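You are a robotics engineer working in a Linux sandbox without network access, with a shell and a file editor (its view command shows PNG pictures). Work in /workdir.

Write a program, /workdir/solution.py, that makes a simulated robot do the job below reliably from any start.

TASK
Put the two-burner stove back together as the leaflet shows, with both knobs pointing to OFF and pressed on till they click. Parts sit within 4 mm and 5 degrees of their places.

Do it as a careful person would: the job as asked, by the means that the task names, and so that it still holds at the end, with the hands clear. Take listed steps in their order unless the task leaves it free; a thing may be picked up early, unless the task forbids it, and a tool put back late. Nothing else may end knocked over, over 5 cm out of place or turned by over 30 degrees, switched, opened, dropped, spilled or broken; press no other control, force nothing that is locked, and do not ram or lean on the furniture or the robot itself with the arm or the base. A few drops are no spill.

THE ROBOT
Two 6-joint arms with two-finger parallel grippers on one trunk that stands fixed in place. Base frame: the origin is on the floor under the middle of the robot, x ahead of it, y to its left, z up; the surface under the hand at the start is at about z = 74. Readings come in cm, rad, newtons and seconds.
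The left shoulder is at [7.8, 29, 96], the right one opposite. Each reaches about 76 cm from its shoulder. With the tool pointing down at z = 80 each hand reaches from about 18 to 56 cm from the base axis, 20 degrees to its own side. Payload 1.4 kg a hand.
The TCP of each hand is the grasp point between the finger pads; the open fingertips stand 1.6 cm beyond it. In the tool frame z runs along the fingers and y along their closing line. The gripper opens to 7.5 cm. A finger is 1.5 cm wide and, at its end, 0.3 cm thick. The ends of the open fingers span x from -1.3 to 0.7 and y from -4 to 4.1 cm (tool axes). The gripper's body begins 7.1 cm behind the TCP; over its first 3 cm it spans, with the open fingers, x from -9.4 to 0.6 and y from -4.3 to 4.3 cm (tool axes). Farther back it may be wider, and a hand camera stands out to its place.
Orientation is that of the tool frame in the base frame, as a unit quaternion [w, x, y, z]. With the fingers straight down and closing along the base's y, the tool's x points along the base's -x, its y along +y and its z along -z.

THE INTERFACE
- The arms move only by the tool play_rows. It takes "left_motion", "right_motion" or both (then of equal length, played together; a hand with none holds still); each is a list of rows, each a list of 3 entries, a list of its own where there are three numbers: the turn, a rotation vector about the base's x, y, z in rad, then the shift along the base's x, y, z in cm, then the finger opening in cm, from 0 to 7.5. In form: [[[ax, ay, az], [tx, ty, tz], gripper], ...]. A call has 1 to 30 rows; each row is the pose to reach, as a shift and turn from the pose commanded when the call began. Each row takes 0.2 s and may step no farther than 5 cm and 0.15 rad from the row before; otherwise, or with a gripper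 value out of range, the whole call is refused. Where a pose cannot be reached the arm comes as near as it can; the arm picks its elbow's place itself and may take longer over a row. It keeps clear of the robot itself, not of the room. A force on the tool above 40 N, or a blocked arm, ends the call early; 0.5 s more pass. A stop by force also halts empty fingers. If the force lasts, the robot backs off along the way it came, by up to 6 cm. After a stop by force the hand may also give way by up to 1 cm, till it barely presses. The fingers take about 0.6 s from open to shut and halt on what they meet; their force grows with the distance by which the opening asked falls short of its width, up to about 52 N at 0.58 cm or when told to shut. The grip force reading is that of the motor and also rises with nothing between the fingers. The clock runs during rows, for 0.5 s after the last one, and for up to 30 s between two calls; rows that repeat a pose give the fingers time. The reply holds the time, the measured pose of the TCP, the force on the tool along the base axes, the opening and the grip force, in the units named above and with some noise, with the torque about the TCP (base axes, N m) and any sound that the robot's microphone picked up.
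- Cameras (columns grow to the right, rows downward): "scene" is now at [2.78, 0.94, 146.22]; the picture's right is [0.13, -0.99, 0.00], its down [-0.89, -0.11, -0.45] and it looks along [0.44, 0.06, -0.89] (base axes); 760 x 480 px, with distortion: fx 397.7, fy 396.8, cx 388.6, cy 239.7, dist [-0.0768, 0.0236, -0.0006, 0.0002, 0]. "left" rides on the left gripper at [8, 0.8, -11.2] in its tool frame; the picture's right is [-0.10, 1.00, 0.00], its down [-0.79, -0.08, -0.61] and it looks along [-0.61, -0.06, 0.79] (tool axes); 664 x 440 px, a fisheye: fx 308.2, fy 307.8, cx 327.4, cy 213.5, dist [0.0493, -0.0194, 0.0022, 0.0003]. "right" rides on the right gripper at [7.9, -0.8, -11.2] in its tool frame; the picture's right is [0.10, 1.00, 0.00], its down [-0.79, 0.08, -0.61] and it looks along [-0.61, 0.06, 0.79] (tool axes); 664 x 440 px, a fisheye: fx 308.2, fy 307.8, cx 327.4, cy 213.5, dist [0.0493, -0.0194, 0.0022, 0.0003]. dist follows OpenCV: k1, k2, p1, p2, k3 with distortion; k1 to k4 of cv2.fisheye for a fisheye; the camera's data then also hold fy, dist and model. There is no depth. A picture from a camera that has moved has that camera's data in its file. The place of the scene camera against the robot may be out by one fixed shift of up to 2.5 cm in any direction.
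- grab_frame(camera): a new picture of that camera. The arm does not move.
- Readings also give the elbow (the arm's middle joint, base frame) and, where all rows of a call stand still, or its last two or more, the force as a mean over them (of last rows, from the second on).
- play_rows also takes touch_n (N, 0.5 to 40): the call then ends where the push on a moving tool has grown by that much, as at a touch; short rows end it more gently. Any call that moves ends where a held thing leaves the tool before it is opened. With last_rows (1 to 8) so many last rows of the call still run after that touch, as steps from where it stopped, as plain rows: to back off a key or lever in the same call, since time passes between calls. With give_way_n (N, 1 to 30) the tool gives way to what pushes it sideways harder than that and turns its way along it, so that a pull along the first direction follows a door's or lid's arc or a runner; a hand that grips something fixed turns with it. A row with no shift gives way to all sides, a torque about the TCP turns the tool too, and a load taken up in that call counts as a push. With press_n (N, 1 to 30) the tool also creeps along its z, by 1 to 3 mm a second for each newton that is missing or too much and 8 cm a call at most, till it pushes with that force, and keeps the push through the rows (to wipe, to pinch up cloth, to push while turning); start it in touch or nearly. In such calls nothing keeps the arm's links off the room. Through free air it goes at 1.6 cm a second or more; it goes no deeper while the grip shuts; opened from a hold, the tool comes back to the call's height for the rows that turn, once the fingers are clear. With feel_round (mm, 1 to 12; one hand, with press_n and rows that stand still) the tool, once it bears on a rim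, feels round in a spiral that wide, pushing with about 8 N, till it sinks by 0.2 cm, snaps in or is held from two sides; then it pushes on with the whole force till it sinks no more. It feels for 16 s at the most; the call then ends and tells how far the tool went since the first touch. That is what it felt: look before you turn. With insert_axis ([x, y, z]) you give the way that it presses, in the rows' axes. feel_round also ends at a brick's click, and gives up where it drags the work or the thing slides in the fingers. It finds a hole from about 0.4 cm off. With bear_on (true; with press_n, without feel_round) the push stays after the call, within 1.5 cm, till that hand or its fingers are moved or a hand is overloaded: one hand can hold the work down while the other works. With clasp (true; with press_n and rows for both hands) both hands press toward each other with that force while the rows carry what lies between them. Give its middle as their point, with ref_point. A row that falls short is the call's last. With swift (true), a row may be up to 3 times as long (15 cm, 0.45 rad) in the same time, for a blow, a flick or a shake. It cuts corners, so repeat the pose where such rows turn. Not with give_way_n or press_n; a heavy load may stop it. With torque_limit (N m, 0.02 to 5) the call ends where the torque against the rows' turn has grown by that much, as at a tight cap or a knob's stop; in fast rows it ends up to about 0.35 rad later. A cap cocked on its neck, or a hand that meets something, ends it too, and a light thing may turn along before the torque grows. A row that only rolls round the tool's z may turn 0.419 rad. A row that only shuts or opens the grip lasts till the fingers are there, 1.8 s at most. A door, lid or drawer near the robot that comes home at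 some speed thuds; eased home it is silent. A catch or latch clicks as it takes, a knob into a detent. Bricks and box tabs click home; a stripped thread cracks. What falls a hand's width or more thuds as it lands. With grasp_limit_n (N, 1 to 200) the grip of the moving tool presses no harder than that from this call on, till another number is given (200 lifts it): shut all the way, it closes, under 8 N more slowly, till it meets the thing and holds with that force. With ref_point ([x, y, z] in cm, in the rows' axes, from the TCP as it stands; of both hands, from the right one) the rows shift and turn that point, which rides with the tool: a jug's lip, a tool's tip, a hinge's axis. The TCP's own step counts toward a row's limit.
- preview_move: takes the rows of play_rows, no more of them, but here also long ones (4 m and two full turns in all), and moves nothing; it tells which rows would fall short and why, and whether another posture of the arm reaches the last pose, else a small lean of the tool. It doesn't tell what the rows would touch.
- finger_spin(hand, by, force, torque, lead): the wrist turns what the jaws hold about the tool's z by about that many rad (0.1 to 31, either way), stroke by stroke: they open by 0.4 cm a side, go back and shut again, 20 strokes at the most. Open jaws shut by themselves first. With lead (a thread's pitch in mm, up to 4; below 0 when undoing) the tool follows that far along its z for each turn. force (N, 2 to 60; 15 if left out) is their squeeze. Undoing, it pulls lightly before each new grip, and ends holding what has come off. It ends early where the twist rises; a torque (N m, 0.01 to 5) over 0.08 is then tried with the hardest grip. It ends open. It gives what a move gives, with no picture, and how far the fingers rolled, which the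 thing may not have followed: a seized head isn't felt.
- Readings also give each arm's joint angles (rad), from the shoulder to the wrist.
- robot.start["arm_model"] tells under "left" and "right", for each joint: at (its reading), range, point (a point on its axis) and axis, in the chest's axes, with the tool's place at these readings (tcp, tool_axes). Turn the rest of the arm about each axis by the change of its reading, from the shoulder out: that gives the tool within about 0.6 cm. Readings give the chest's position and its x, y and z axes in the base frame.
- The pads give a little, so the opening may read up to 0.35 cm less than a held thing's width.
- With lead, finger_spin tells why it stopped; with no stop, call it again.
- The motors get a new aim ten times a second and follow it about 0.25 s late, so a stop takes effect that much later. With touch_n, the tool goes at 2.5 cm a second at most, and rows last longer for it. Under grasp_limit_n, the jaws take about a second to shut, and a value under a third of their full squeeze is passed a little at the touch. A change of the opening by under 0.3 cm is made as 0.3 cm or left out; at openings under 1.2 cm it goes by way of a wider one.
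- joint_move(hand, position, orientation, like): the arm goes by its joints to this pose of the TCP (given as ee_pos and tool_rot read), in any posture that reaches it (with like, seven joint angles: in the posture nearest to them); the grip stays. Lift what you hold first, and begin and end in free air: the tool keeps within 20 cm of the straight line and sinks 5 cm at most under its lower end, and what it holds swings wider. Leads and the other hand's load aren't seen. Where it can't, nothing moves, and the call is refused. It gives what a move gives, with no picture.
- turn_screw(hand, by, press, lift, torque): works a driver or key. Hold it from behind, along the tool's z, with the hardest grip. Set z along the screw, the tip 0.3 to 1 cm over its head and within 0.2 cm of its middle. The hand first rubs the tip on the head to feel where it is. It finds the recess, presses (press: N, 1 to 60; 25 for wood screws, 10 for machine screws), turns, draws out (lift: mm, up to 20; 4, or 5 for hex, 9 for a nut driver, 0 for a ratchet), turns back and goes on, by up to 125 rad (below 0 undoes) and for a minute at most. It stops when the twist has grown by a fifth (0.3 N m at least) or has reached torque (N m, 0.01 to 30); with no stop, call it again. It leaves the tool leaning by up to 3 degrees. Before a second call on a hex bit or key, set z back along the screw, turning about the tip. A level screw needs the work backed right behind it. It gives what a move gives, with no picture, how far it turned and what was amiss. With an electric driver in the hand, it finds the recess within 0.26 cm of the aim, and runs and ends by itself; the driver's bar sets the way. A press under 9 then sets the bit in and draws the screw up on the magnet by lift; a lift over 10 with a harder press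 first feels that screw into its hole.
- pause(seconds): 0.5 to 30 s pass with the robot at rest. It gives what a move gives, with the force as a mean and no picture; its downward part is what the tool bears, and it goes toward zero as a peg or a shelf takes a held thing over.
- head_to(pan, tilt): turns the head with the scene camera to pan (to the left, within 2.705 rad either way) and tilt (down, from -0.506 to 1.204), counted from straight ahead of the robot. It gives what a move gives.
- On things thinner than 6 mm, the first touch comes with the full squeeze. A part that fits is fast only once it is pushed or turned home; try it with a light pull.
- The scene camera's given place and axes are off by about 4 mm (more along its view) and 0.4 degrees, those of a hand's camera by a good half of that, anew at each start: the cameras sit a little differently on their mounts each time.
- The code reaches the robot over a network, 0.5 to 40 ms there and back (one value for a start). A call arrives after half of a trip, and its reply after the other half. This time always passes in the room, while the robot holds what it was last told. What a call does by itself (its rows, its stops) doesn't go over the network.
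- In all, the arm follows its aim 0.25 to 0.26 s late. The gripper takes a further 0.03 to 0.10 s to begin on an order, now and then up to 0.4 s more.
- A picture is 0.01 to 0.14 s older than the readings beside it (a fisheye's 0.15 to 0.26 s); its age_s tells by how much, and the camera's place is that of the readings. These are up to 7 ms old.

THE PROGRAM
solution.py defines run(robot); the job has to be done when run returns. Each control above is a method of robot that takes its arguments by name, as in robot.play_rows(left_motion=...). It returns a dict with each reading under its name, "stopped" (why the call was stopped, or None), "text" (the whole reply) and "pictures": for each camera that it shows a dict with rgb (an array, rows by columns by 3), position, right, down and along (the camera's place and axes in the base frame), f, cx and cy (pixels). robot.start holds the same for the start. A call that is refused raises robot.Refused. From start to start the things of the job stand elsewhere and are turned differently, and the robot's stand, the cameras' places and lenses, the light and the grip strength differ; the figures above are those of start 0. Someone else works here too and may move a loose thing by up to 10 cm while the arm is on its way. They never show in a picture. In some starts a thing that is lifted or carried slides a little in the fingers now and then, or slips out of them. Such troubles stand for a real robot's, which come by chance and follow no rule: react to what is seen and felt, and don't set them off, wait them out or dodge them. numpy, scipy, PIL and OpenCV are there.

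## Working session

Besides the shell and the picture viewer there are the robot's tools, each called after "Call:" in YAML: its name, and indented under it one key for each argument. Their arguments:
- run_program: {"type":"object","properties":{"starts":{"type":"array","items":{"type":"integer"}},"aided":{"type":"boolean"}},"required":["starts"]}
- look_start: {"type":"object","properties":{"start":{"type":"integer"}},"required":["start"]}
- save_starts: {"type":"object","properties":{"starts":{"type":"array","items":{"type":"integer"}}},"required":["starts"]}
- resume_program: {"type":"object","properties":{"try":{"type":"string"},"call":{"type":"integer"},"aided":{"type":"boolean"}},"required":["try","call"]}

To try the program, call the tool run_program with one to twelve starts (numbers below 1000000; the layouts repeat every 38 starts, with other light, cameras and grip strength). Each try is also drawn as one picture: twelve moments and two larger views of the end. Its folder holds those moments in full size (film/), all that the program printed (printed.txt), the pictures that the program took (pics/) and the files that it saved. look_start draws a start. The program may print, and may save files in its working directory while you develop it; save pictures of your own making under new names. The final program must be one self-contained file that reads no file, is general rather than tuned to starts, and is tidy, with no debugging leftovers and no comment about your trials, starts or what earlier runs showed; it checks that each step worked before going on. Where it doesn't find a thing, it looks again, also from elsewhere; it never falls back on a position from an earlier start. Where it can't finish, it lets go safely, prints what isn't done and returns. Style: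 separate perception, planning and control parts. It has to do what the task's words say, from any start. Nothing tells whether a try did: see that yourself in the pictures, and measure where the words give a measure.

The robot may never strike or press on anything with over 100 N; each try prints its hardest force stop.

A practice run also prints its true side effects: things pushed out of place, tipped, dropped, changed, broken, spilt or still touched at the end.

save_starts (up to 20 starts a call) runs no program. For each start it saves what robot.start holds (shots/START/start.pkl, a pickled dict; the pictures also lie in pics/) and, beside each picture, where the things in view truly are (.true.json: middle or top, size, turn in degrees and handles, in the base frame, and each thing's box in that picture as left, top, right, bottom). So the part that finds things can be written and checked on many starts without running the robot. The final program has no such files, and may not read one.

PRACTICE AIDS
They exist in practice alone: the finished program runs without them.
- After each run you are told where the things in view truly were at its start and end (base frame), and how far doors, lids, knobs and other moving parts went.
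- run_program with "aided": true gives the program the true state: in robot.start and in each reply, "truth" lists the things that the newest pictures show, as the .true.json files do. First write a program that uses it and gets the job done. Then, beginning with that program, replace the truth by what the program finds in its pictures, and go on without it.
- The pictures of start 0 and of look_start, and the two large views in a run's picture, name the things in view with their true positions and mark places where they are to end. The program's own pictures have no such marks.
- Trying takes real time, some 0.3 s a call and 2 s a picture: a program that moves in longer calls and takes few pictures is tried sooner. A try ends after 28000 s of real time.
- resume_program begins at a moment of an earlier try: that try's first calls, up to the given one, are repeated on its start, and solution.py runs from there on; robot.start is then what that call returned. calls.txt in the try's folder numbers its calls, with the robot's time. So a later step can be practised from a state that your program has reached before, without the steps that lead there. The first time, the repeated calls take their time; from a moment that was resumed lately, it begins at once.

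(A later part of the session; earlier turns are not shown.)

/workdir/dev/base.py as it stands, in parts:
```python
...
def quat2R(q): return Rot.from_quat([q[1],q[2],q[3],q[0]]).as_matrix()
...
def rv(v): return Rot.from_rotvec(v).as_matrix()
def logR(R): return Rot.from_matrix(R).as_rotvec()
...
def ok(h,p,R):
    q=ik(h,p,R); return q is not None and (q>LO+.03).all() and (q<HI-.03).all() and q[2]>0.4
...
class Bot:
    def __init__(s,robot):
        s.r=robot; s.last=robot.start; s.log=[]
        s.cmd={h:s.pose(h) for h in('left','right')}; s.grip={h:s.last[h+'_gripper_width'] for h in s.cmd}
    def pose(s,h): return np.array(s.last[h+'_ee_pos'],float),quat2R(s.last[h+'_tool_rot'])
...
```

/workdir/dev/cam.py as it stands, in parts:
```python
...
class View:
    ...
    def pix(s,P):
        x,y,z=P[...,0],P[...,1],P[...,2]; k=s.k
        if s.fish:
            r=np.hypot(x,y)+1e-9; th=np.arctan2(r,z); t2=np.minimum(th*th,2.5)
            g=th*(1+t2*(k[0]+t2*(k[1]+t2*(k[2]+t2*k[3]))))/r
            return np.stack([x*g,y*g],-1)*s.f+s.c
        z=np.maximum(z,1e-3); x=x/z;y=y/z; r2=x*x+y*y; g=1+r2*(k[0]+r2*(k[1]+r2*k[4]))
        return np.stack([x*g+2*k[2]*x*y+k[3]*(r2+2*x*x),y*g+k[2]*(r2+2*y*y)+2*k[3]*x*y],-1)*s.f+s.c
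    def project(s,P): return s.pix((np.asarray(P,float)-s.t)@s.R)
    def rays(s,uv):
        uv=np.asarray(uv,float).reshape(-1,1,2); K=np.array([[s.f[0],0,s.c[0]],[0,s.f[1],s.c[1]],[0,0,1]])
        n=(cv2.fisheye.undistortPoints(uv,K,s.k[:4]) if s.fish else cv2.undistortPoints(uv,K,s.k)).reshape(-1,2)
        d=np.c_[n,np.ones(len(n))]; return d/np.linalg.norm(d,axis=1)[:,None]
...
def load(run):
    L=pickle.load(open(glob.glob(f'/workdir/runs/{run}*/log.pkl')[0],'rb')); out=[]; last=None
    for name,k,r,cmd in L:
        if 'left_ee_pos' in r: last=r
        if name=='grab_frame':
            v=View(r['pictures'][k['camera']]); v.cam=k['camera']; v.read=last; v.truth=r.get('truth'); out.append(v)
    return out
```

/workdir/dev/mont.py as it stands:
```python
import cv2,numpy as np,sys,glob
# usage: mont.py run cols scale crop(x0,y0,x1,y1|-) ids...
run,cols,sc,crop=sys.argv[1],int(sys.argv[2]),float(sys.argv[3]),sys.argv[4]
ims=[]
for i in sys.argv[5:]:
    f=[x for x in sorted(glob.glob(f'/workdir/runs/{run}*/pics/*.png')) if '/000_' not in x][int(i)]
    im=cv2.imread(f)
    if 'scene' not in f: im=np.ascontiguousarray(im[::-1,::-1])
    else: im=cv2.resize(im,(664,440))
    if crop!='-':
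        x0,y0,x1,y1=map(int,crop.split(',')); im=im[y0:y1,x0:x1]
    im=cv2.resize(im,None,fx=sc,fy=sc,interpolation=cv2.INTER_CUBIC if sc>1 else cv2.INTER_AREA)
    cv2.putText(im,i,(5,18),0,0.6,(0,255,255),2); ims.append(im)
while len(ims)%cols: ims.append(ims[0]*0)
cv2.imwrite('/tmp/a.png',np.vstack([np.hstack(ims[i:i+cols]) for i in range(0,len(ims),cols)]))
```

Call:
run_program:
  starts: [9,18]
  aided: true

```text
start 9: the program ran to its end; ended at 127 s after 135 calls; force stops 0; side effects: none; picture: runs/006_start9/film.png
truly, at the start (base frame, cm): two-burner stove middle [39.9, 1.0, 77.7], turned -90.0 degrees; drip pan middle [31.5, 52.9, 75.0], turned 71.0 degrees; large burner cup middle [53.4, -31.5, 75.4], turned -63.0 degrees; large flame ring middle [48.0, 35.2, 75.2], turned -88.0 degrees; large burner cap middle [33.2, -30.5, 75.0], turned -104.0 degrees; pan support middle [52.1, 51.0, 77.0], turned -88.0 degrees; drip pan middle [32.1, -45.1, 75.0], turned -70.0 degrees; small burner cup middle [55.7, 35.4, 75.4], turned -148.0 degrees; small flame ring middle [65.3, -29.9, 74.8], turned -131.0 degrees; small burner cap middle [37.4, 37.2, 75.0], turned -80.0 degrees; pan support middle [52.0, -45.8, 77.0], turned -90.0 degrees; stove knob middle [28.2, 32.8, 75.5], turned 29.0 degrees; stove knob middle [26.1, -28.6, 75.5], turned -96.0 degrees; blue stove tray middle [43.0, -40.5, 74.6], turned -90.0 degrees; green stove tray middle [43.3, 45.4, 74.6], turned -88.0 degrees; stove leaflet middle [69.8, 0.7, 87.3], turned -88.0 degrees
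truly, at the end (base frame, cm): two-burner stove middle [39.9, 1.0, 77.7], turned -90.0 degrees; drip pan middle [31.5, 52.9, 75.0], turned 71.0 degrees; large burner cup middle [53.4, -31.5, 75.4], turned -63.0 degrees; large flame ring middle [48.0, 35.2, 75.2], turned -88.0 degrees; large burner cap middle [33.2, -30.5, 75.0], turned -104.0 degrees; pan support middle [52.1, 51.0, 77.0], turned -88.0 degrees; drip pan middle [32.1, -45.1, 75.0], turned -70.0 degrees; small burner cup middle [55.7, 35.4, 75.4], turned -148.0 degrees; small flame ring middle [65.3, -29.9, 74.8], turned -131.0 degrees; small burner cap middle [37.4, 37.2, 75.0], turned -80.0 degrees; pan support middle [52.0, -45.8, 77.0], turned -90.0 degrees; stove knob middle [28.2, 32.8, 75.5], turned 29.0 degrees; stove knob middle [26.1, -28.6, 75.5], turned -96.0 degrees; blue stove tray middle [43.0, -40.5, 74.6], turned -90.0 degrees; stove leaflet middle [69.8, 0.7, 87.3], turned -88.0 degrees; green stove tray middle [43.3, 45.4, 74.6], turned -88.0 degrees

start 18: the program ran to its end; ended at 123 s after 133 calls; force stops 0; side effects: none; picture: runs/006_start18/film.png
truly, at the start (base frame, cm): two-burner stove middle [43.1, -2.8, 77.7], turned -90.0 degrees; drip pan middle [36.1, 48.3, 75.0], turned -95.0 degrees; large burner cup middle [54.6, -32.6, 75.4], turned 129.0 degrees; large flame ring middle [49.0, 31.3, 75.2], turned -95.0 degrees; large burner cap middle [37.7, -33.4, 75.0], turned -19.0 degrees; pan support middle [54.8, 46.6, 77.0], turned -95.0 degrees; drip pan middle [30.0, -49.5, 75.0], turned 24.0 degrees; small burner cup middle [58.2, 30.6, 75.4], turned -95.0 degrees; small flame ring middle [46.8, -35.4, 75.2], turned -91.0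 degrees; small burner cap middle [41.0, 29.6, 75.0], turned 42.0 degrees; pan support middle [51.2, -51.1, 77.0], turned -91.0 degrees; stove knob middle [28.9, 34.5, 75.5], turned 46.0 degrees; stove knob middle [28.4, -35.2, 75.5], turned -161.0 degrees; green stove tray middle [45.4, 42.0, 74.6], turned -95.0 degrees; blue stove tray middle [42.3, -45.7, 74.6], turned -91.0 degrees; roti cloth middle [45.6, 68.1, 75.3], its own corners [[38.0, 68.6, 74.1], [45.6, 72.8, 74.1], [58.2, 73.2, 74.1], [46.9, 63.0, 74.1]], 30% lying open
truly, at the end (base frame, cm): two-burner stove middle [43.1, -2.8, 77.7], turned -90.0 degrees; drip pan middle [36.1, 48.3, 75.0], turned -95.0 degrees; large burner cup middle [54.6, -32.6, 75.4], turned 129.0 degrees; large flame ring middle [49.0, 31.3, 75.2], turned -95.0 degrees; large burner cap middle [37.7, -33.4, 75.0], turned -19.0 degrees; pan support middle [54.8, 46.6, 77.0], turned -95.0 degrees; drip pan middle [30.0, -49.5, 75.0], turned 24.0 degrees; small burner cup middle [58.2, 30.6, 75.4], turned -95.0 degrees; small flame ring middle [46.8, -35.4, 75.2], turned -91.0 degrees; small burner cap middle [41.0, 29.6, 75.0], turned 42.0 degrees; pan support middle [51.2, -51.1, 77.0], turned -91.0 degrees; stove knob middle [28.9, 34.5, 75.5], turned 46.0 degrees; stove knob middle [28.4, -35.2, 75.5], turned -161.0 degrees; stove leaflet middle [69.3, -4.0, 87.3], turned -90.0 degrees; green stove tray middle [45.4, 42.0, 74.6], turned -95.0 degrees; blue stove tray middle [42.3, -45.7, 74.6], turned -91.0 degrees
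```

```bash
cd /workdir; ls runs/006_start9/pics/*.png | wc -l;  python3 dev/mont.py 006_start9 2 1.1 - 28 30 -5 -4 -3 -2
```

```text
69
```

View /tmp/a.png

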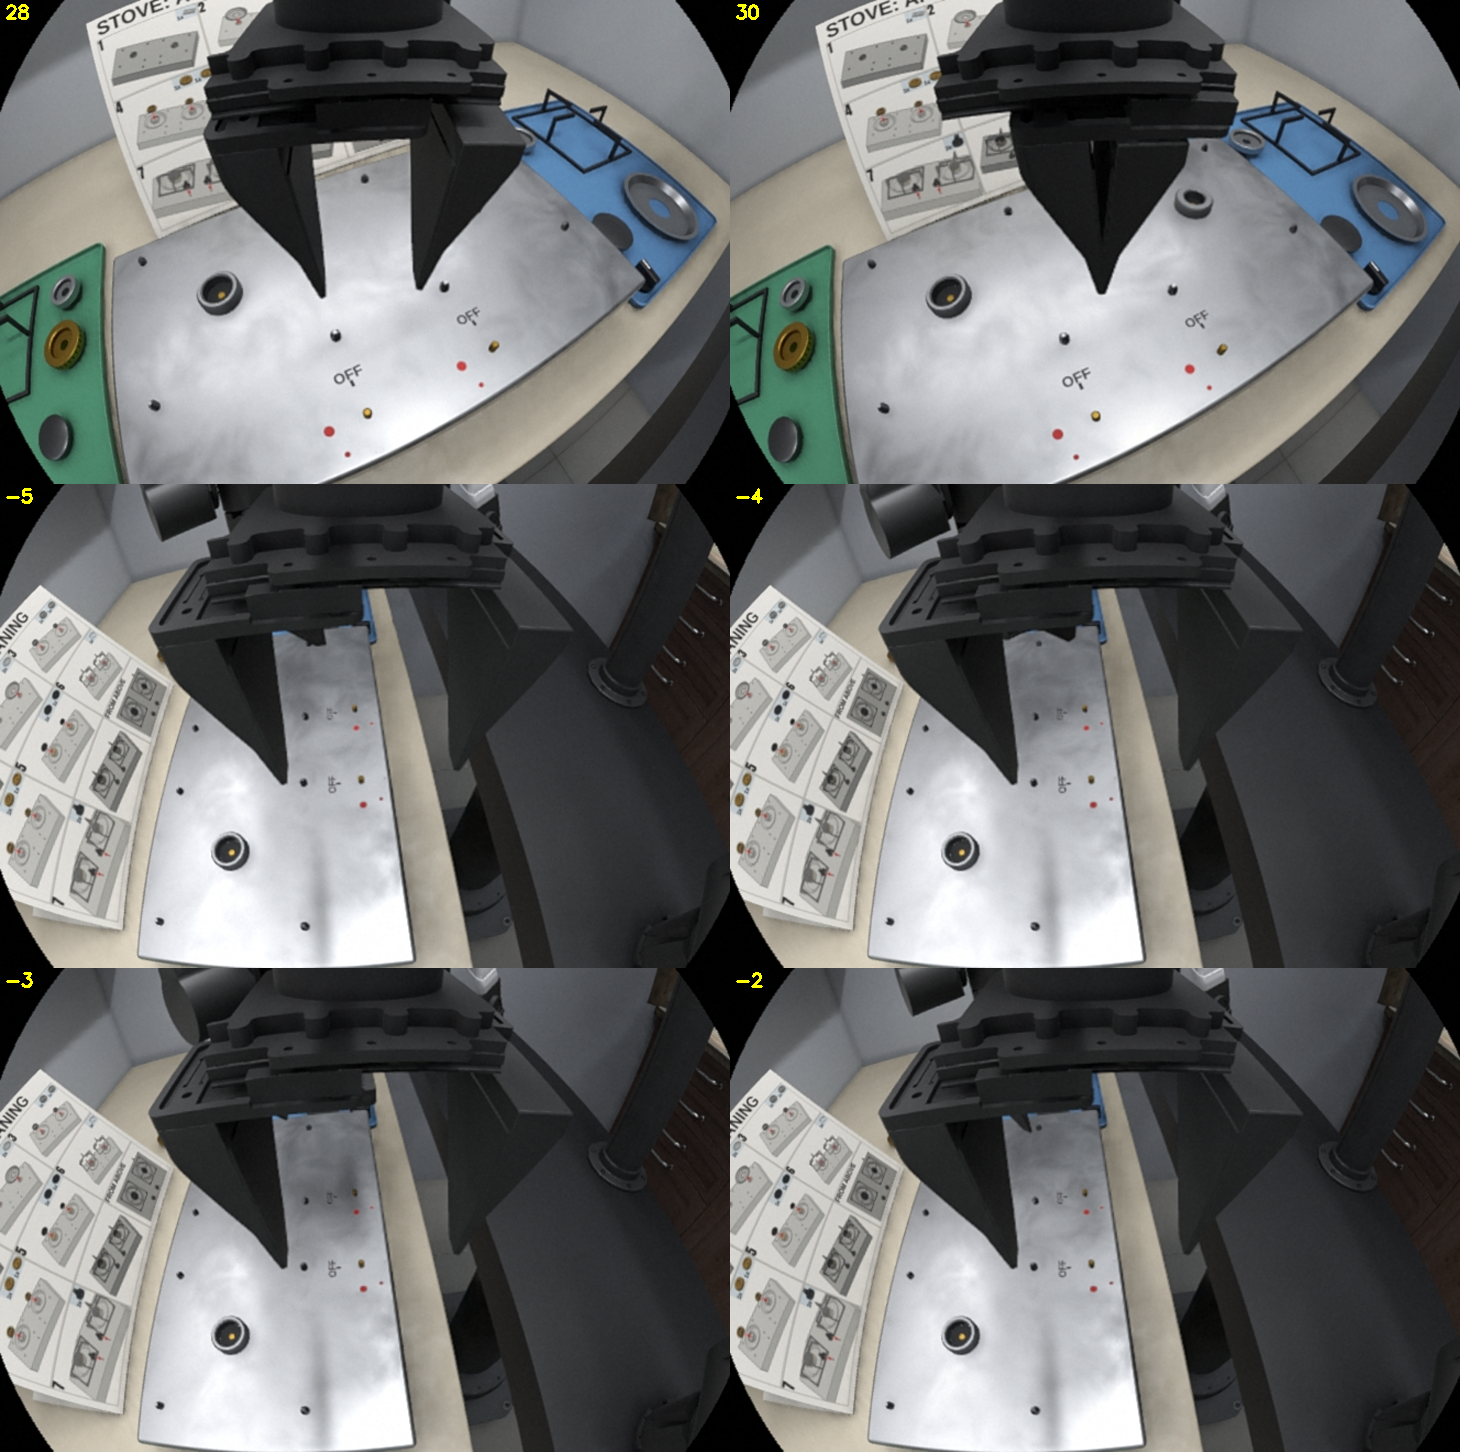

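```bash
cd /workdir; cat > /tmp/t.py <<'E'
import sys; sys.path.insert(0,'dev')
from cam import *
V=load('006_start9')
print([(i,v.cam,v.read[v.cam+'_gripper_width']) for i,v in enumerate(V) if v.cam!='scene' and v.read[v.cam+'_gripper_width']<7])
ims=[]
for i in (26,28,30):
    im=np.ascontiguousarray(V[i].rgb[::-1,::-1]); im=(255*(im/255.)**0.6).astype(np.uint8)
    im=cv2.resize(im[0:290,110:550],None,fx=2,fy=2,interpolation=cv2.INTER_CUBIC)
    for k in range(150,550,50): cv2.line(im,((k-110)*2,0),((k-110)*2,600),(255,255,0),1); cv2.putText(im,str(k),((k-110)*2,575),0,.4,(255,0,0))
    for k in range(0,300,50): cv2.line(im,(0,k*2),(900,k*2),(255,255,0),1); cv2.putText(im,str(k),(0,k*2),0,.4,(255,0,0))
    ims.append(im)
v=V[30]; im=cv2.resize(np.ascontiguousarray(v.rgb[::-1,::-1])[225:283,295:383],None,fx=10,fy=10,interpolation=cv2.INTER_CUBIC); ims.append((255*(im/255.)**0.5).astype(np.uint8))
cv2.imwrite('/tmp/a.png',np.vstack([np.hstack(ims[i:i+2]) for i in (0,2)])[...,::-1])
E
python3 /tmp/t.py
```

```text
[(27, 'left', 6.01), (28, 'left', 4.02), (29, 'left', 1.99), (30, 'left', 0.0), (57, 'right', 6.01), (58, 'right', 4.02), (59, 'right', 1.99), (60, 'right', 0.0)]
```

View /tmp/a.png

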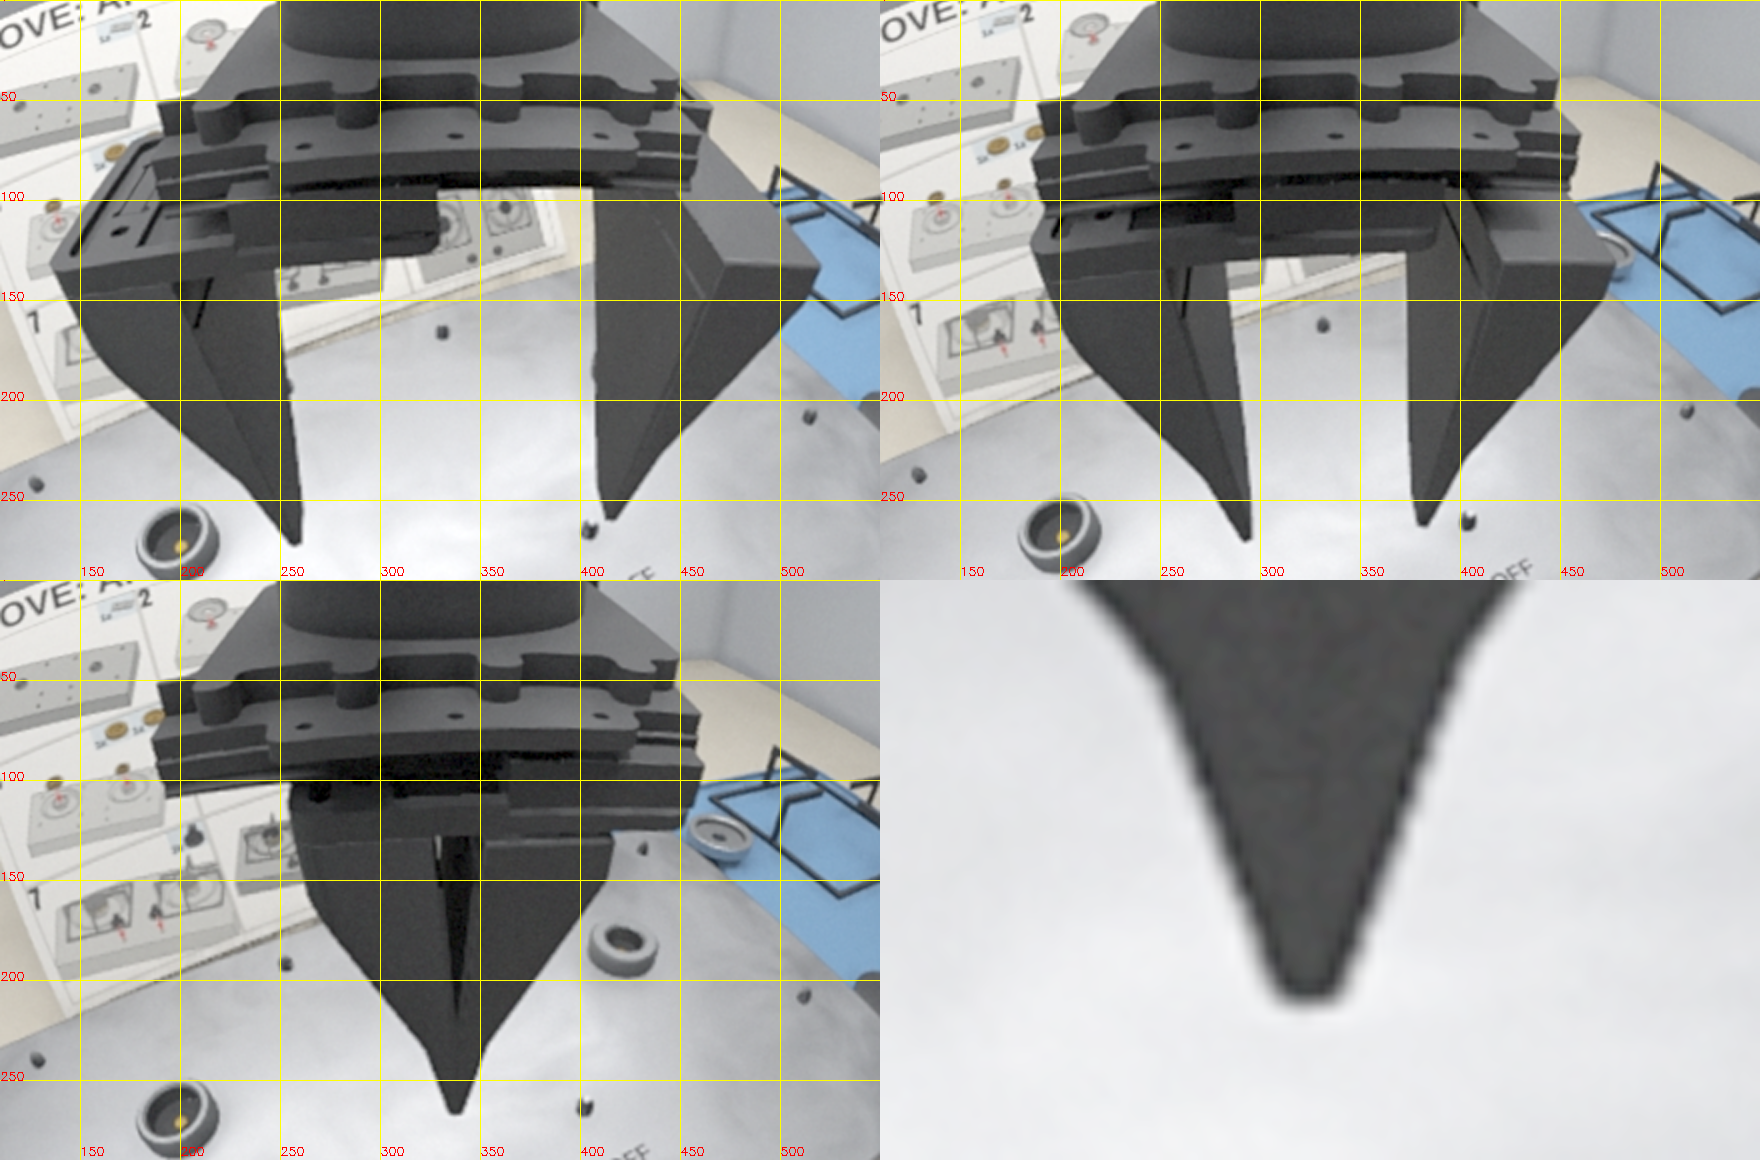

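```bash
cd /workdir; cat > /tmp/t.py <<'E'
import sys; sys.path.insert(0,'dev')
from cam import *
from scipy.optimize import least_squares
V=load('006_start9')
v=V[26]; p=np.array(v.read['left_ee_pos']); R=quat2R(v.read['left_tool_rot'])
ct=R.T@(v.t-p); cR=R.T@v.R; print(ct,cR.round(3))
pts={'Ltip':(1,{7.5:(258.5,272),4:(293,270),0:(335.5,266.5)}),'Rtip':(-1,{7.5:(415,260),4:(381.5,263),0:(339.5,266.5)}),
'Lknee':(1,{7.5:(233,242),4:(273,238),0:(322.5,233)}),'Rknee':(-1,{7.5:(441,226),4:(403,228),0:(353,232)}),
'Lsh':(1,{7.5:(157,176),4:(203,170),0:(264,160)}),'Rsh':(-1,{7.5:(509,150),4:(472,148),0:(413,148)}),
'Ltop':(1,{7.5:(135,133),4:(185,122)}),'Rtop':(-1,{7.5:(520,133),4:(478,131),0:(417,127)}),'Rtop2':(-1,{7.5:(472,132),4:(421,131),0:(353,130)}),
'rack':(1,{7.5:(329,126),4:(388,124),0:(452,123)})}
for n,(sg,o) in pts.items():
    def res(x): return np.concatenate([v.pix((x+[0,sg*g/2,0]-ct)@cR)-(np.array([663,439])-uv) for g,uv in o.items()])
    r=least_squares(res,[0,0,0.]); print(n,r.x.round(2),np.abs(r.fun).max().round(1))
# inner far edge on the pad plane
for sg,uvs in ((1,[(260,255),(247,135)]),(-1,[(409,245),(407,150),(406,95)])):
    for uv in uvs:
        d=cR@v.rays(np.array([663,439.])-uv)[0]; print(sg,(ct+d*(sg*3.75-ct[1])/d[1]).round(2))
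E
python3 /tmp/t.py
```

```text
[  7.83903175   0.77038088 -11.10933817] [[-0.097 -0.788 -0.609]
 [ 0.995 -0.076 -0.06 ]
 [ 0.002 -0.612  0.791]]
Ltip [0.4  0.05 1.8 ] 0.8
Rtip [ 0.5  -0.16  1.67] 0.6
Lknee [ 0.4   0.58 -0.92] 1.2
Rknee [ 0.66 -0.66 -1.24] 1.0
Lsh [ 0.34  2.29 -4.88] 2.5
Rsh [ 0.35 -2.5  -5.09] 2.8
Ltop [ 0.17  2.41 -6.57] 1.0
Rtop [ 0.61 -2.35 -6.04] 2.2
Rtop2 [ 0.62 -0.44 -6.01] 1.9
rack [ 0.43 -3.51 -6.13] 0.8
1 [-0.61  3.75  1.83]
1 [-4.26  3.75 -2.84]
-1 [-0.3  -3.75  1.54]
-1 [-3.32 -3.75 -2.07]
-1 [-4.75 -3.75 -4.26]
```

```bash
cd /workdir; cat > dev/fit.py <<'E'
from cam import *
UP=np.array([0,0,1.])
def circle(c,r,eye,side=0,pol=0,step=0.3,w=1.):
    n=max(10,int(2*np.pi*r/step)); a=np.arange(n)*2*np.pi/n
    o=np.c_[np.cos(a),np.sin(a),0*a]; P=np.asarray(c)+r*o; T=np.c_[-o[:,1],o[:,0],0*a]
    f=((eye-P)*o).sum(1); keep=np.ones(n,bool) if side==0 else f*side>0
    return np.c_[P,T,o,np.full(n,pol),np.full(n,w)][keep]
def line(a,b,out,pol=0,step=0.6,w=1.,n=None):
    a=np.asarray(a,float);b=np.asarray(b,float); L=np.linalg.norm(b-a); n=n or max(2,int(L/step)); s=(np.arange(n)+.5)/n
    return np.c_[a+s[:,None]*(b-a),np.tile((b-a)/L,(n,1)),np.tile(out,(n,1)),np.full(n,pol),np.full(n,w)]
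def flanks(c,r,z0,z1,eye,pol=0,n=3,w=1.):
    d=eye[:2]-np.asarray(c)[:2]; L=np.linalg.norm(d); a=np.arctan2(d[1],d[0]); b=np.arccos(min(r/L,1)); out=[]
    for s in (1,-1):
        o=np.array([np.cos(a+s*b),np.sin(a+s*b),0]); p=np.array([c[0],c[1],0])+r*o
        out.append(line(p+z0*UP,p+z1*UP,o,pol,n=n,w=w))
    return np.vstack(out)
def finger_mask(v,tool,g,margin=5):
    p,R=tool; m=np.zeros(v.rgb.shape[:2],np.uint8)
    def fill(pts):
        pts=np.array(pts,float); q=np.concatenate([pts+(np.roll(pts,-1,0)-pts)*s for s in (0,.33,.66)])
        cv2.fillConvexPoly(m,cv2.convexHull(v.project(p+q@R.T).round().astype(np.int32)),255)
    for s in (1,-1):
        y=s*g/2
        fill([(.5,y,1.7),(.5,y+s*.2,1.7),(.5,y+s*.65,-1),(.5,y,-6),(-6.5,y,-6),(-.5,y,1.7)])
        fill([(.5,y+s*.65,-1),(.5,y+s*2.45,-5),(.5,y+s*2.45,-7),(.5,y,-7),(.5,y,-1)])
    fill([(.5,g/2+2.4,-6),(.5,g/2-3.55,-6),(.5,g/2-3.55,-8),(.5,g/2+2.4,-8)])
    fill([(.5,4.4,-7),(.5,-4.4,-7),(.5,-4.4,-14),(.5,4.4,-14)])
    yy,xx=np.mgrid[:m.shape[0],:m.shape[1]]; m[np.hypot(xx-v.c[0],yy-v.c[1])>335]=255
    return cv2.dilate(m,np.ones((2*margin+1,)*2,np.uint8))>0
def sample(img,uv):
    return cv2.remap(img,uv[...,0].astype(np.float32),uv[...,1].astype(np.float32),cv2.INTER_LINEAR,borderMode=cv2.BORDER_REPLICATE)
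def visible(v,uv):
    h,w=v.rgb.shape[:2]; i=np.round(uv).astype(int); ok=(i[:,0]>2)&(i[:,0]<w-3)&(i[:,1]>2)&(i[:,1]<h-3)
    if getattr(v,'mask',None) is not None: ok[ok]=~v.mask[i[ok,1],i[ok,0]]
    return ok
def edges(v,S,R,t,reach):
    P=S[:,:3]@R.T+t; uv=v.project(P); ok=visible(v,uv); S,P,uv=S[ok],P[ok],uv[ok]
    if not len(S): return None
    tg=v.project(P+.02*S[:,3:6]@R.T)-uv; tg/=np.linalg.norm(tg,axis=1)[:,None]+1e-9
    n=np.c_[tg[:,1],-tg[:,0]]; n*=np.sign(((v.project(P+.02*S[:,6:9]@R.T)-uv)*n).sum(1)+1e-12)[:,None]
    k=np.arange(-reach-2,reach+2.01,1.0); g=uv[:,None]+k[None,:,None]*n[:,None]
    prof=(sample(v.img,g+tg[:,None])+sample(v.img,g)+sample(v.img,g-tg[:,None]))/3
    d=(prof[:,2:]-prof[:,:-2])/2; mag=np.sqrt((d*d).mean(2)); lum=prof[:,1:-1].mean(2)
    a,b,c=mag[:,:-2],mag[:,1:-1],mag[:,2:]
    peak=(b>=a)&(b>c)&(d[:,1:-1].sum(2)*S[:,9,None]>=0)
    off=k[2:-2]+0.5*(a-c)/np.minimum(a-2*b+c,-1e-6)
    st=b/(0.03*lum[:,1:-1]+1.5); st=np.where(peak&(st>0.5),st*st/(1+st*st),0)
    return S,uv,n,np.where(peak,off,0),st
def fit(v,shape,R,t,pivot,srot,spos,sched=(12,8,5,3,2,2),ret=False):
    R0,t0=R.copy(),t.copy(); x=np.zeros(6); W=1/np.r_[np.broadcast_to(srot,3),np.broadcast_to(spos,3)]**2; res=None
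    for reach in sched:
        e=edges(v,shape(R.T@(v.t-t)),R,t,reach+1)
        if e is None or len(e[0])<8: return R,t,0,None
        S,uv0,n,off,st=e
        for sig in (reach*.6,reach*.45,reach*.35):
            P=S[:,:3]@R.T+t; uv=v.project(P); cur=((uv-uv0)*n).sum(1)
            G=np.stack([((v.project(P+.01*ax)-uv)*n).sum(1)/.01 for ax in np.eye(3)],1)
            J=np.c_[np.cross(P-pivot-x[3:],G),G]
            dist=off-cur[:,None]; k=st*np.exp(-.5*(dist/sig)**2); j=k.argmax(1); i=np.arange(len(j)); r=dist[i,j]; w=k[i,j]*S[:,10]/(4*sig*sig)
            H=J.T@(J*w[:,None])+np.diag(W); x=x+np.linalg.solve(H,J.T@(w*r)-W*x)
            Q=rv(x[:3]); R=Q@R0; t=Q@(t0-pivot)+pivot+x[3:]
    score=(k[i,j]*S[:,10]).sum()/S[:,10].sum()
    return R,t,score,dict(S=S,uv=uv0+n*(off[i,j])[:,None],n=n,w=k[i,j],r=r,cov=np.linalg.inv(H),x=x)
def draw(v,shape,R,t,info=None,sc=2):
    im=cv2.resize(v.rgb,None,fx=sc,fy=sc,interpolation=cv2.INTER_CUBIC); S=shape(R.T@(v.t-t)); uv=v.project(S[:,:3]@R.T+t)
    for p in uv[visible(v,uv)]: cv2.circle(im,tuple(((p+.5)*sc-.5).round().astype(int)),1,(255,0,255),-1)
    return im
GEO=dict(hx=13.5,hy=23.5,bx=3.2,by=12.1,pin=7.4,rp=.35,hp=.6,rc=1.95,hc=1.4,ri1=1.4,ri2=1.1,rb=1.95,sx=-10.3,sy=5.,rs=.3,hs=1.2,dy=2.7,rd=.35,d2x=-1.9,d2y=2.3,rd2=.18,t0=2.2,t1=2.7,tw=.08,ez=0.)
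def stove_shape(G):
    def shape(eye):
        o=[];hx,hy=G['hx'],G['hy'];z=G['ez']
        for s in (1,-1):
            o+=[line((s*hx,-hy,z),(s*hx,hy,z),(s,0,0),w=.5),line((-hx,s*hy,z),(hx,s*hy,z),(0,s,0),w=.5)]
            c=np.array([G['bx'],s*G['by'],0])
            o+=[circle(c+UP*G['hc'],G['ri1' if s>0 else 'ri2'],eye,0,1,n_step),circle(c+UP*G['hc'],G['rc'],eye,-1,0,n_step),circle(c,G['rb'],eye,1,1,n_step)]
            for a in (1,-1):
                for b in (1,-1):
                    q=c+G['pin']*np.array([a,b,0]); o+=[circle(q,G['rp'],eye,1,1),flanks(q,G['rp'],.05,G['hp'],eye,1)]
            q=np.array([G['sx'],s*G['sy'],0])
            o+=[circle(q,G['rs'],eye,1,1),flanks(q,G['rs'],.1,G['hs'],eye,1),circle(q+[0,G['dy'],0],G['rd'],eye,0,1),circle(q+[G['d2x'],G['d2y'],0],G['rd2'],eye,0,1,w=.5)]
        return np.vstack(o)
    return shape
n_step=0.3
def hand_view(v,margin=5):
    h=v.cam; v.tool=(np.array(v.read[h+'_ee_pos']),quat2R(v.read[h+'_tool_rot'])); v.mask=finger_mask(v,v.tool,v.read[h+'_gripper_width'],margin); return v
def truth_stove(v):
    t=[t for t in v.truth if t['name']=='two-burner stove'][0]; R=rv([0,0,np.radians(t['yaw']+90)]); return R,np.r_[t['centre'][:2],80.]-.9*R[:,0]
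E
cat > /tmp/t.py <<'E'
import sys; sys.path.insert(0,'dev')
from fit import *
out=[];ims=[]
for run in ('006_start9','006_start18'):
    V=load(run); R0,t0=truth_stove(V[0]); last={}
    for i,v in enumerate(V[:-5]):
        if v.cam=='scene': continue
        hand_view(v); p=v.tool[0]; best=None; t1=time.time()
        starts=[np.zeros(3)]+[np.radians(3)*s*a for a in np.eye(3) for s in (1,-1)]
        for w in starts:
            Q=rv(w); r=fit(v,stove_shape(GEO),Q@R0,Q@(t0-p)+p,p,.08,1.,(24,16,12,8,5,3,2,2))
            if best is None or r[2]>best[2]: best=r
        R,t,s,info=best; E=R0@R.T
        print(run,i,v.cam,round(s,2),len(info['w']),'rot err',np.degrees(logR(E)).round(1),'tcp err',(E@(p-t)+t0-p).round(2),round(time.time()-t1,1))
        out.append((run,i,R,t,s))
        if run=='006_start9' and i in (3,8,35,40): ims.append(draw(v,stove_shape(GEO),R,t)[::-1,::-1][250:,200:1130])
pickle.dump(out,open('/tmp/poses.pkl','wb'))
cv2.imwrite('/tmp/a.png',np.vstack([np.hstack(ims[i:i+2]) for i in (0,2)])[...,::-1])
E
python3 /tmp/t.py | awk 'NR%2==0'
```

```text
006_start9 2 left 0.47 290 rot err [ 0.8 -2.  -0.7] tcp err [-0.34  0.09  0.47] 0.4
006_start9 4 left 0.59 351 rot err [ 0.3 -1.7  0.6] tcp err [-0.03  0.15  0.15] 0.4
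006_start9 6 left 0.49 312 rot err [ 0.2 -2.4  0.7] tcp err [0.04 0.08 0.04] 0.4
006_start9 8 left 0.53 315 rot err [ 0.4 -2.  -0.8] tcp err [0.09 0.29 0.48] 0.3
006_start9 10 left 0.38 285 rot err [ 0.8  0.9 -1.1] tcp err [-0.35 -0.01  0.54] 0.3
006_start9 12 left 0.39 298 rot err [ 1.3 -1.5 -0.6] tcp err [-0.66 -0.06  0.44] 0.3
006_start9 14 left 0.36 285 rot err [ 0.8 -1.5  0.6] tcp err [-0.47 -0.12  0.38] 0.3
006_start9 16 left 0.42 307 rot err [ 0.7 -1.7 -0.7] tcp err [-0.47  0.11  0.34] 0.3
006_start9 18 left 0.5 335 rot err [ 0.9 -2.4 -0.3] tcp err [0.04 0.26 0.45] 0.3
006_start9 20 left 0.47 308 rot err [ 0.8 -1.5 -0.2] tcp err [-0.09  0.09  0.3 ] 0.3
006_start9 22 left 0.45 174 rot err [ 1.1 -2.1  0.7] tcp err [-0.39  0.1   0.51] 0.3
006_start9 24 left 0.5 360 rot err [ 0.8 -1.3 -0.3] tcp err [-0.15  0.02  0.32] 0.4
006_start9 26 left 0.57 354 rot err [ 0.2 -2.5 -0.3] tcp err [ 0.03 -0.01  0.11] 0.4
006_start9 28 left 0.58 357 rot err [ 0.4 -2.  -0. ] tcp err [-0.14  0.08  0.1 ] 0.3
006_start9 30 left 0.54 426 rot err [ 0.3 -2.3 -0. ] tcp err [-0.15  0.09  0.15] 0.4
006_start9 32 right 0.53 345 rot err [-1.4  1.2  0.6] tcp err [ 0.24 -0.55  0.1 ] 0.3
006_start9 34 right 0.42 314 rot err [-1.3  0.8  2.1] tcp err [ 0.28 -0.9  -0.22] 0.3
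006_start9 36 right 0.44 309 rot err [-1.1 -0.2  2. ] tcp err [ 0.39 -1.07 -0.27] 0.4
006_start9 38 right 0.46 213 rot err [-1.1  0.9  1.2] tcp err [ 0.08 -1.16 -0.54] 0.3
006_start9 40 right 0.53 365 rot err [-1.2  0.3  1.2] tcp err [ 0.25 -0.61 -0.34] 0.3
006_start9 42 right 0.42 257 rot err [-1.6  0.4  2.7] tcp err [ 0.09 -0.49 -0.32] 0.2
006_start9 44 right 0.49 311 rot err [-0.5 -0.1  1.4] tcp err [ 0.19 -0.53 -0.02] 0.3
006_start9 46 right 0.46 412 rot err [-0.9  0.7  0.1] tcp err [ 0.31 -0.58 -0.38] 0.4
006_start9 48 right 0.68 290 rot err [-0.4  0.1  1.8] tcp err [ 0.75 -0.71 -0.09] 0.3
006_start9 50 right 0.51 314 rot err [-1.4  0.   1.6] tcp err [ 0.5  -0.91 -0.28] 0.3
006_start9 52 right 0.5 391 rot err [-1.9  0.7  2.5] tcp err [ 0.37 -1.1  -0.66] 0.4
006_start9 54 right 0.4 297 rot err [-1.1  0.2  1.9] tcp err [ 0.43 -0.93 -0.17] 0.3
006_start9 56 right 0.6 334 rot err [-0.7 -0.1  2.1] tcp err [ 0.48 -1.01 -0.04] 0.3
006_start9 58 right 0.6 351 rot err [-0.7 -0.   1.5] tcp err [ 0.32 -0.71 -0.11] 0.3
006_start9 60 right 0.52 440 rot err [-0.8  0.1  1.4] tcp err [ 0.33 -0.75 -0.15] 0.4
006_start18 2 left 0.53 374 rot err [ 3.6 -1.4 -1.5] tcp err [0.72 0.35 0.02] 0.4
006_start18 4 left 0.53 300 rot err [ 3.6 -1.8 -1.4] tcp err [0.43 0.59 0.05] 0.2
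006_start18 6 left 0.51 344 rot err [ 4.2 -2.2 -0.7] tcp err [ 0.89  0.43 -0.01] 0.2
006_start18 8 left 0.38 289 rot err [ 3.9 -0.2 -1.2] tcp err [ 0.38 -0.09  0.23] 0.4
006_start18 10 left 0.44 342 rot err [ 3.8 -1.7 -0.1] tcp err [ 0.32 -0.33 -0.07] 0.2
006_start18 12 left 0.47 242 rot err [ 4.3 -0.7 -2.2] tcp err [0.34 0.23 0.13] 0.2
006_start18 14 left 0.48 344 rot err [ 4.  -1.2 -0.9] tcp err [ 0.45  0.36 -0.01] 0.2
006_start18 16 left 0.45 253 rot err [ 3.4 -3.  -1.2] tcp err [ 0.85  0.21 -0.03] 0.2
006_start18 18 left 0.46 339 rot err [ 3.7 -2.3 -0.8] tcp err [0.63 0.33 0.11] 0.2
006_start18 20 left 0.63 371 rot err [ 4.  -2.1 -0.9] tcp err [ 0.63  0.06 -0.  ] 0.2
006_start18 22 left 0.5 343 rot err [ 4.1 -1.9 -1.1] tcp err [ 0.37  0.37 -0.1 ] 0.2
006_start18 24 left 0.52 344 rot err [ 3.9 -1.6 -3.2] tcp err [0.39 0.01 0.2 ] 0.2
006_start18 26 left 0.59 353 rot err [ 3.5 -2.6 -2.2] tcp err [ 0.61  0.3  -0.03] 0.2
006_start18 28 left 0.57 384 rot err [ 3.6 -2.7 -2.3] tcp err [ 0.52  0.26 -0.12] 0.3
006_start18 30 right 0.54 364 rot err [ 4.  -3.5 -0.8] tcp err [-0.4   1.29 -0.17] 0.3
006_start18 32 right 0.21 350 rot err [ 1.3 -2.2  0.5] tcp err [-0.15  1.35 -0.6 ] 0.4
006_start18 34 right 0.41 239 rot err [ 4.3 -2.4 -0.5] tcp err [-0.63  0.99  0.69] 0.3
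006_start18 36 right 0.5 393 rot err [ 3.7 -3.4 -0.5] tcp err [-0.21  1.36  0.38] 0.4
006_start18 38 right 0.48 357 rot err [ 3.9 -3.2 -0.2] tcp err [-0.17  1.04  0.02] 0.4
006_start18 40 right 0.26 359 rot err [-0.2  0.8 -0.1] tcp err [0.22 1.3  0.3 ] 0.4
006_start18 42 right 0.4 279 rot err [ 3.4 -1.7  0.5] tcp err [-0.33  0.8   0.78] 0.3
006_start18 44 right 0.15 215 rot err [-1.9 -2.6 -0.2] tcp err [-0.   -0.25 -0.37] 0.3
006_start18 46 right 0.47 394 rot err [ 4.6 -2.   0.1] tcp err [-0.61  1.44  0.03] 0.4
006_start18 48 right 0.41 301 rot err [ 3.9 -2.9 -0.4] tcp err [-0.35  1.17  0.34] 0.3
006_start18 50 right 0.58 316 rot err [ 3.6 -3.6 -0.9] tcp err [-0.41  1.13 -0.14] 0.3
006_start18 52 right 0.46 364 rot err [ 3.9 -2.9 -0.1] tcp err [-0.56  1.05  0.74] 0.3
006_start18 54 right 0.54 370 rot err [ 3.4 -3.4 -0.5] tcp err [-0.52  0.91 -0.09] 0.3
006_start18 56 right 0.49 355 rot err [ 3.7 -3.2 -0.9] tcp err [-0.49  1.42 -0.1 ] 0.3
006_start18 58 right 0.51 366 rot err [ 3.  -2.9 -1. ] tcp err [-0.39  1.63 -0.21] 0.3
```

View /tmp/a.png

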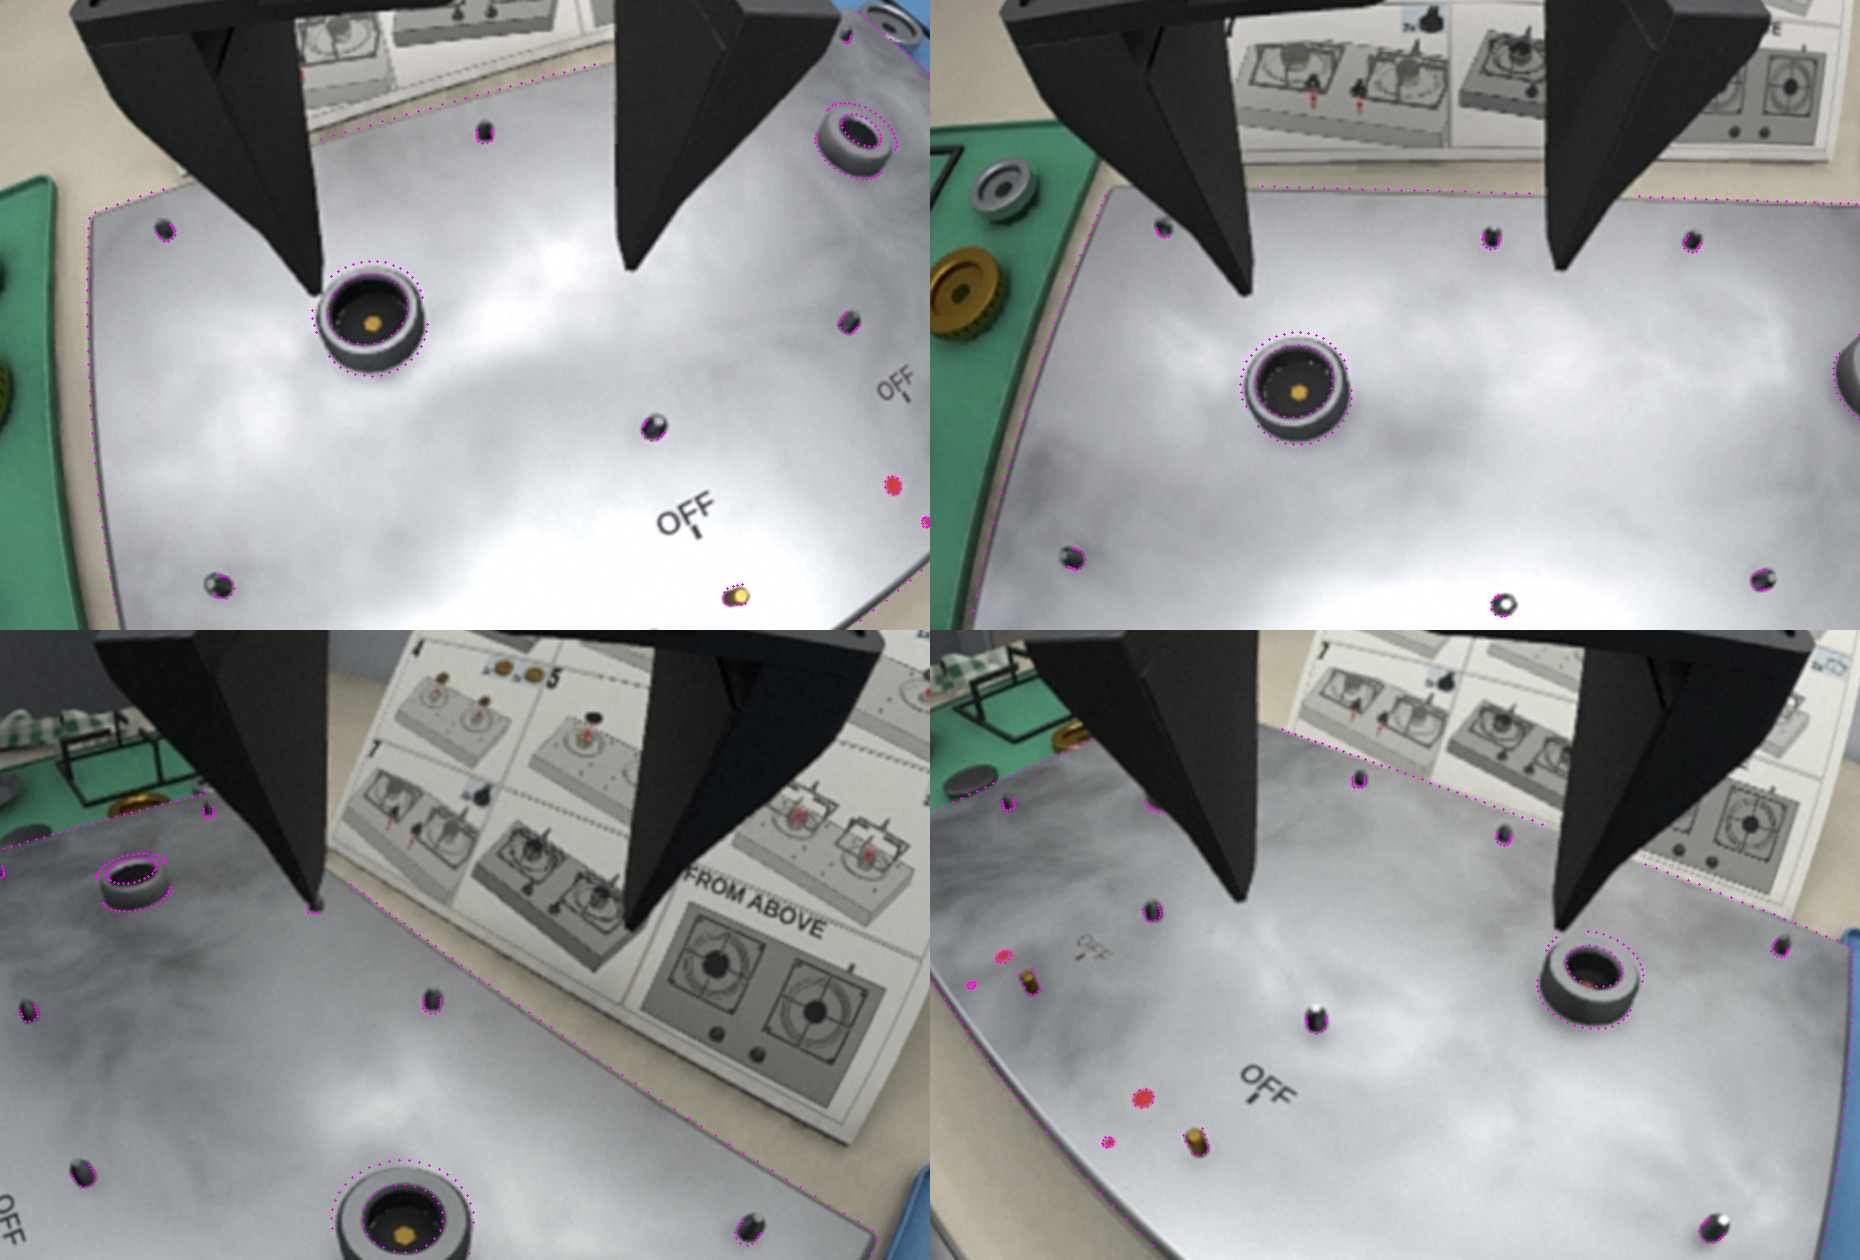

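```bash
cd /workdir; sed -i 's/    return S,uv,n,np.where(peak,off,0),st/    v.kept=ok\n    return S,uv,n,np.where(peak,off,0),st/' dev/fit.py
cat > dev/ba.py <<'E'
from fit import *
def bundle(items,maker,G,keys,iters=6,sched=(4,3,2,2),srot=.08,spos=1.,prior=None):
    """items: list of [view,R,t,pivot]; refines G[keys]"""
    G=dict(G)
    for it in range(iters):
        H=np.eye(len(keys))*4; g=np.zeros(len(keys)); sc=[]
        for item in items:
            v,R,t,p=item; R,t,s,info=fit(v,maker(G),R,t,p,srot,spos,sched); item[1:3]=R,t; sc.append(s)
            if info is None or s<.25: continue
            eye=R.T@(v.t-t); ok=v.kept; S=maker(G)(eye)
            if len(S)!=len(ok): continue
            P=S[ok,:3]@R.T+t; uv=v.project(P); n=info['n']; r=((info['uv']-uv)*n).sum(1); w=info['w']*S[ok,10]
            Gr=np.stack([((v.project(P+.01*ax)-uv)*n).sum(1)/.01 for ax in np.eye(3)],1); Jp=np.c_[np.cross(P-p,Gr),Gr]; Jg=[]
            for k in keys:
                S2=maker({**G,k:G[k]+1e-5})(eye)
                if len(S2)!=len(S): break
                Jg.append((((S2[ok,:3]-S[ok,:3])@R.T)*Gr).sum(1)/1e-5)
            else:
                Jg=np.array(Jg).T; A=Jp.T@(Jp*w[:,None])+np.diag(1/np.r_[[srot]*3,[spos]*3]**2); B=Jp.T@(Jg*w[:,None])
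                H+=Jg.T@(Jg*w[:,None])-B.T@np.linalg.solve(A,B); g+=Jg.T@(w*r)-B.T@np.linalg.solve(A,Jp.T@(w*r))
        for k,d in zip(keys,np.linalg.solve(H,g)): G[k]+=d
    print('score',np.round([np.min(sc),np.median(sc)],3),{k:round(float(G[k]),3) for k in keys})
    return G
E
cat > /tmp/t.py <<'E'
import sys; sys.path.insert(0,'dev')
from ba import *
Vs={r:load(r) for r in ('006_start9','006_start18')}
items=[[hand_view(Vs[r][i]),R,t,Vs[r][i].tool[0]] for r,i,R,t,s in pickle.load(open('/tmp/poses.pkl','rb')) if s>.33]
G=dict(GEO,rc=1.8,rb=1.8,hc=1.3,ri1=1.35,ri2=1.0)
keys=[k for k in GEO if k not in('by','t0','t1','tw','hp','hs')]
G['by']=12.0
G=bundle(items,stove_shape,G,keys,6,(6,4,3,2,2))
G=bundle(items,stove_shape,G,keys,4)
pickle.dump(G,open('/tmp/G.pkl','wb'))
pickle.dump([(it[0].read['time_s'],it[0].cam,it[1],it[2]) for it in items],open('/tmp/poses2.pkl','wb'))
ims=[]
for k in (2,7,34,39,62,95):
    v,R,t,p=items[k]; im=draw(v,stove_shape(G),R,t,sc=5)
    for P in ([G['bx'],12,.7],[G['bx'],-12,.7],[G['sx'],5,.6],[G['sx'],-5,.6],[G['bx']-7.4,4.6,.4]):
        uv=v.project(R@P+t)
        if visible(v,uv[None])[0] and np.linalg.norm(R@P+t-v.t)<21 and len(ims)<12: ims.append(cv2.getRectSubPix(im,(320,320),tuple((uv+.5)*5))[::-1,::-1])
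while len(ims)%4: ims.append(ims[0]*0)
cv2.imwrite('/tmp/a.png',np.vstack([np.hstack(ims[i:i+4]) for i in range(0,len(ims),4)])[...,::-1])
E
python3 /tmp/t.py
```

```text
score [0.64  0.737] {'hx': 13.453, 'hy': 23.403, 'bx': 3.227, 'pin': 7.377, 'rp': 0.363, 'rc': 1.879, 'hc': 1.068, 'ri1': 1.36, 'ri2': 1.052, 'rb': 1.891, 'sx': -10.258, 'sy': 5.002, 'rs': 0.282, 'dy': 2.736, 'rd': 0.328, 'd2x': -1.847, 'd2y': 2.274, 'rd2': 0.156, 'ez': -0.221}
score [0.641 0.738] {'hx': 13.453, 'hy': 23.403, 'bx': 3.227, 'pin': 7.377, 'rp': 0.363, 'rc': 1.88, 'hc': 1.068, 'ri1': 1.36, 'ri2': 1.052, 'rb': 1.891, 'sx': -10.258, 'sy': 5.002, 'rs': 0.282, 'dy': 2.736, 'rd': 0.328, 'd2x': -1.847, 'd2y': 2.274, 'rd2': 0.156, 'ez': -0.221}
```

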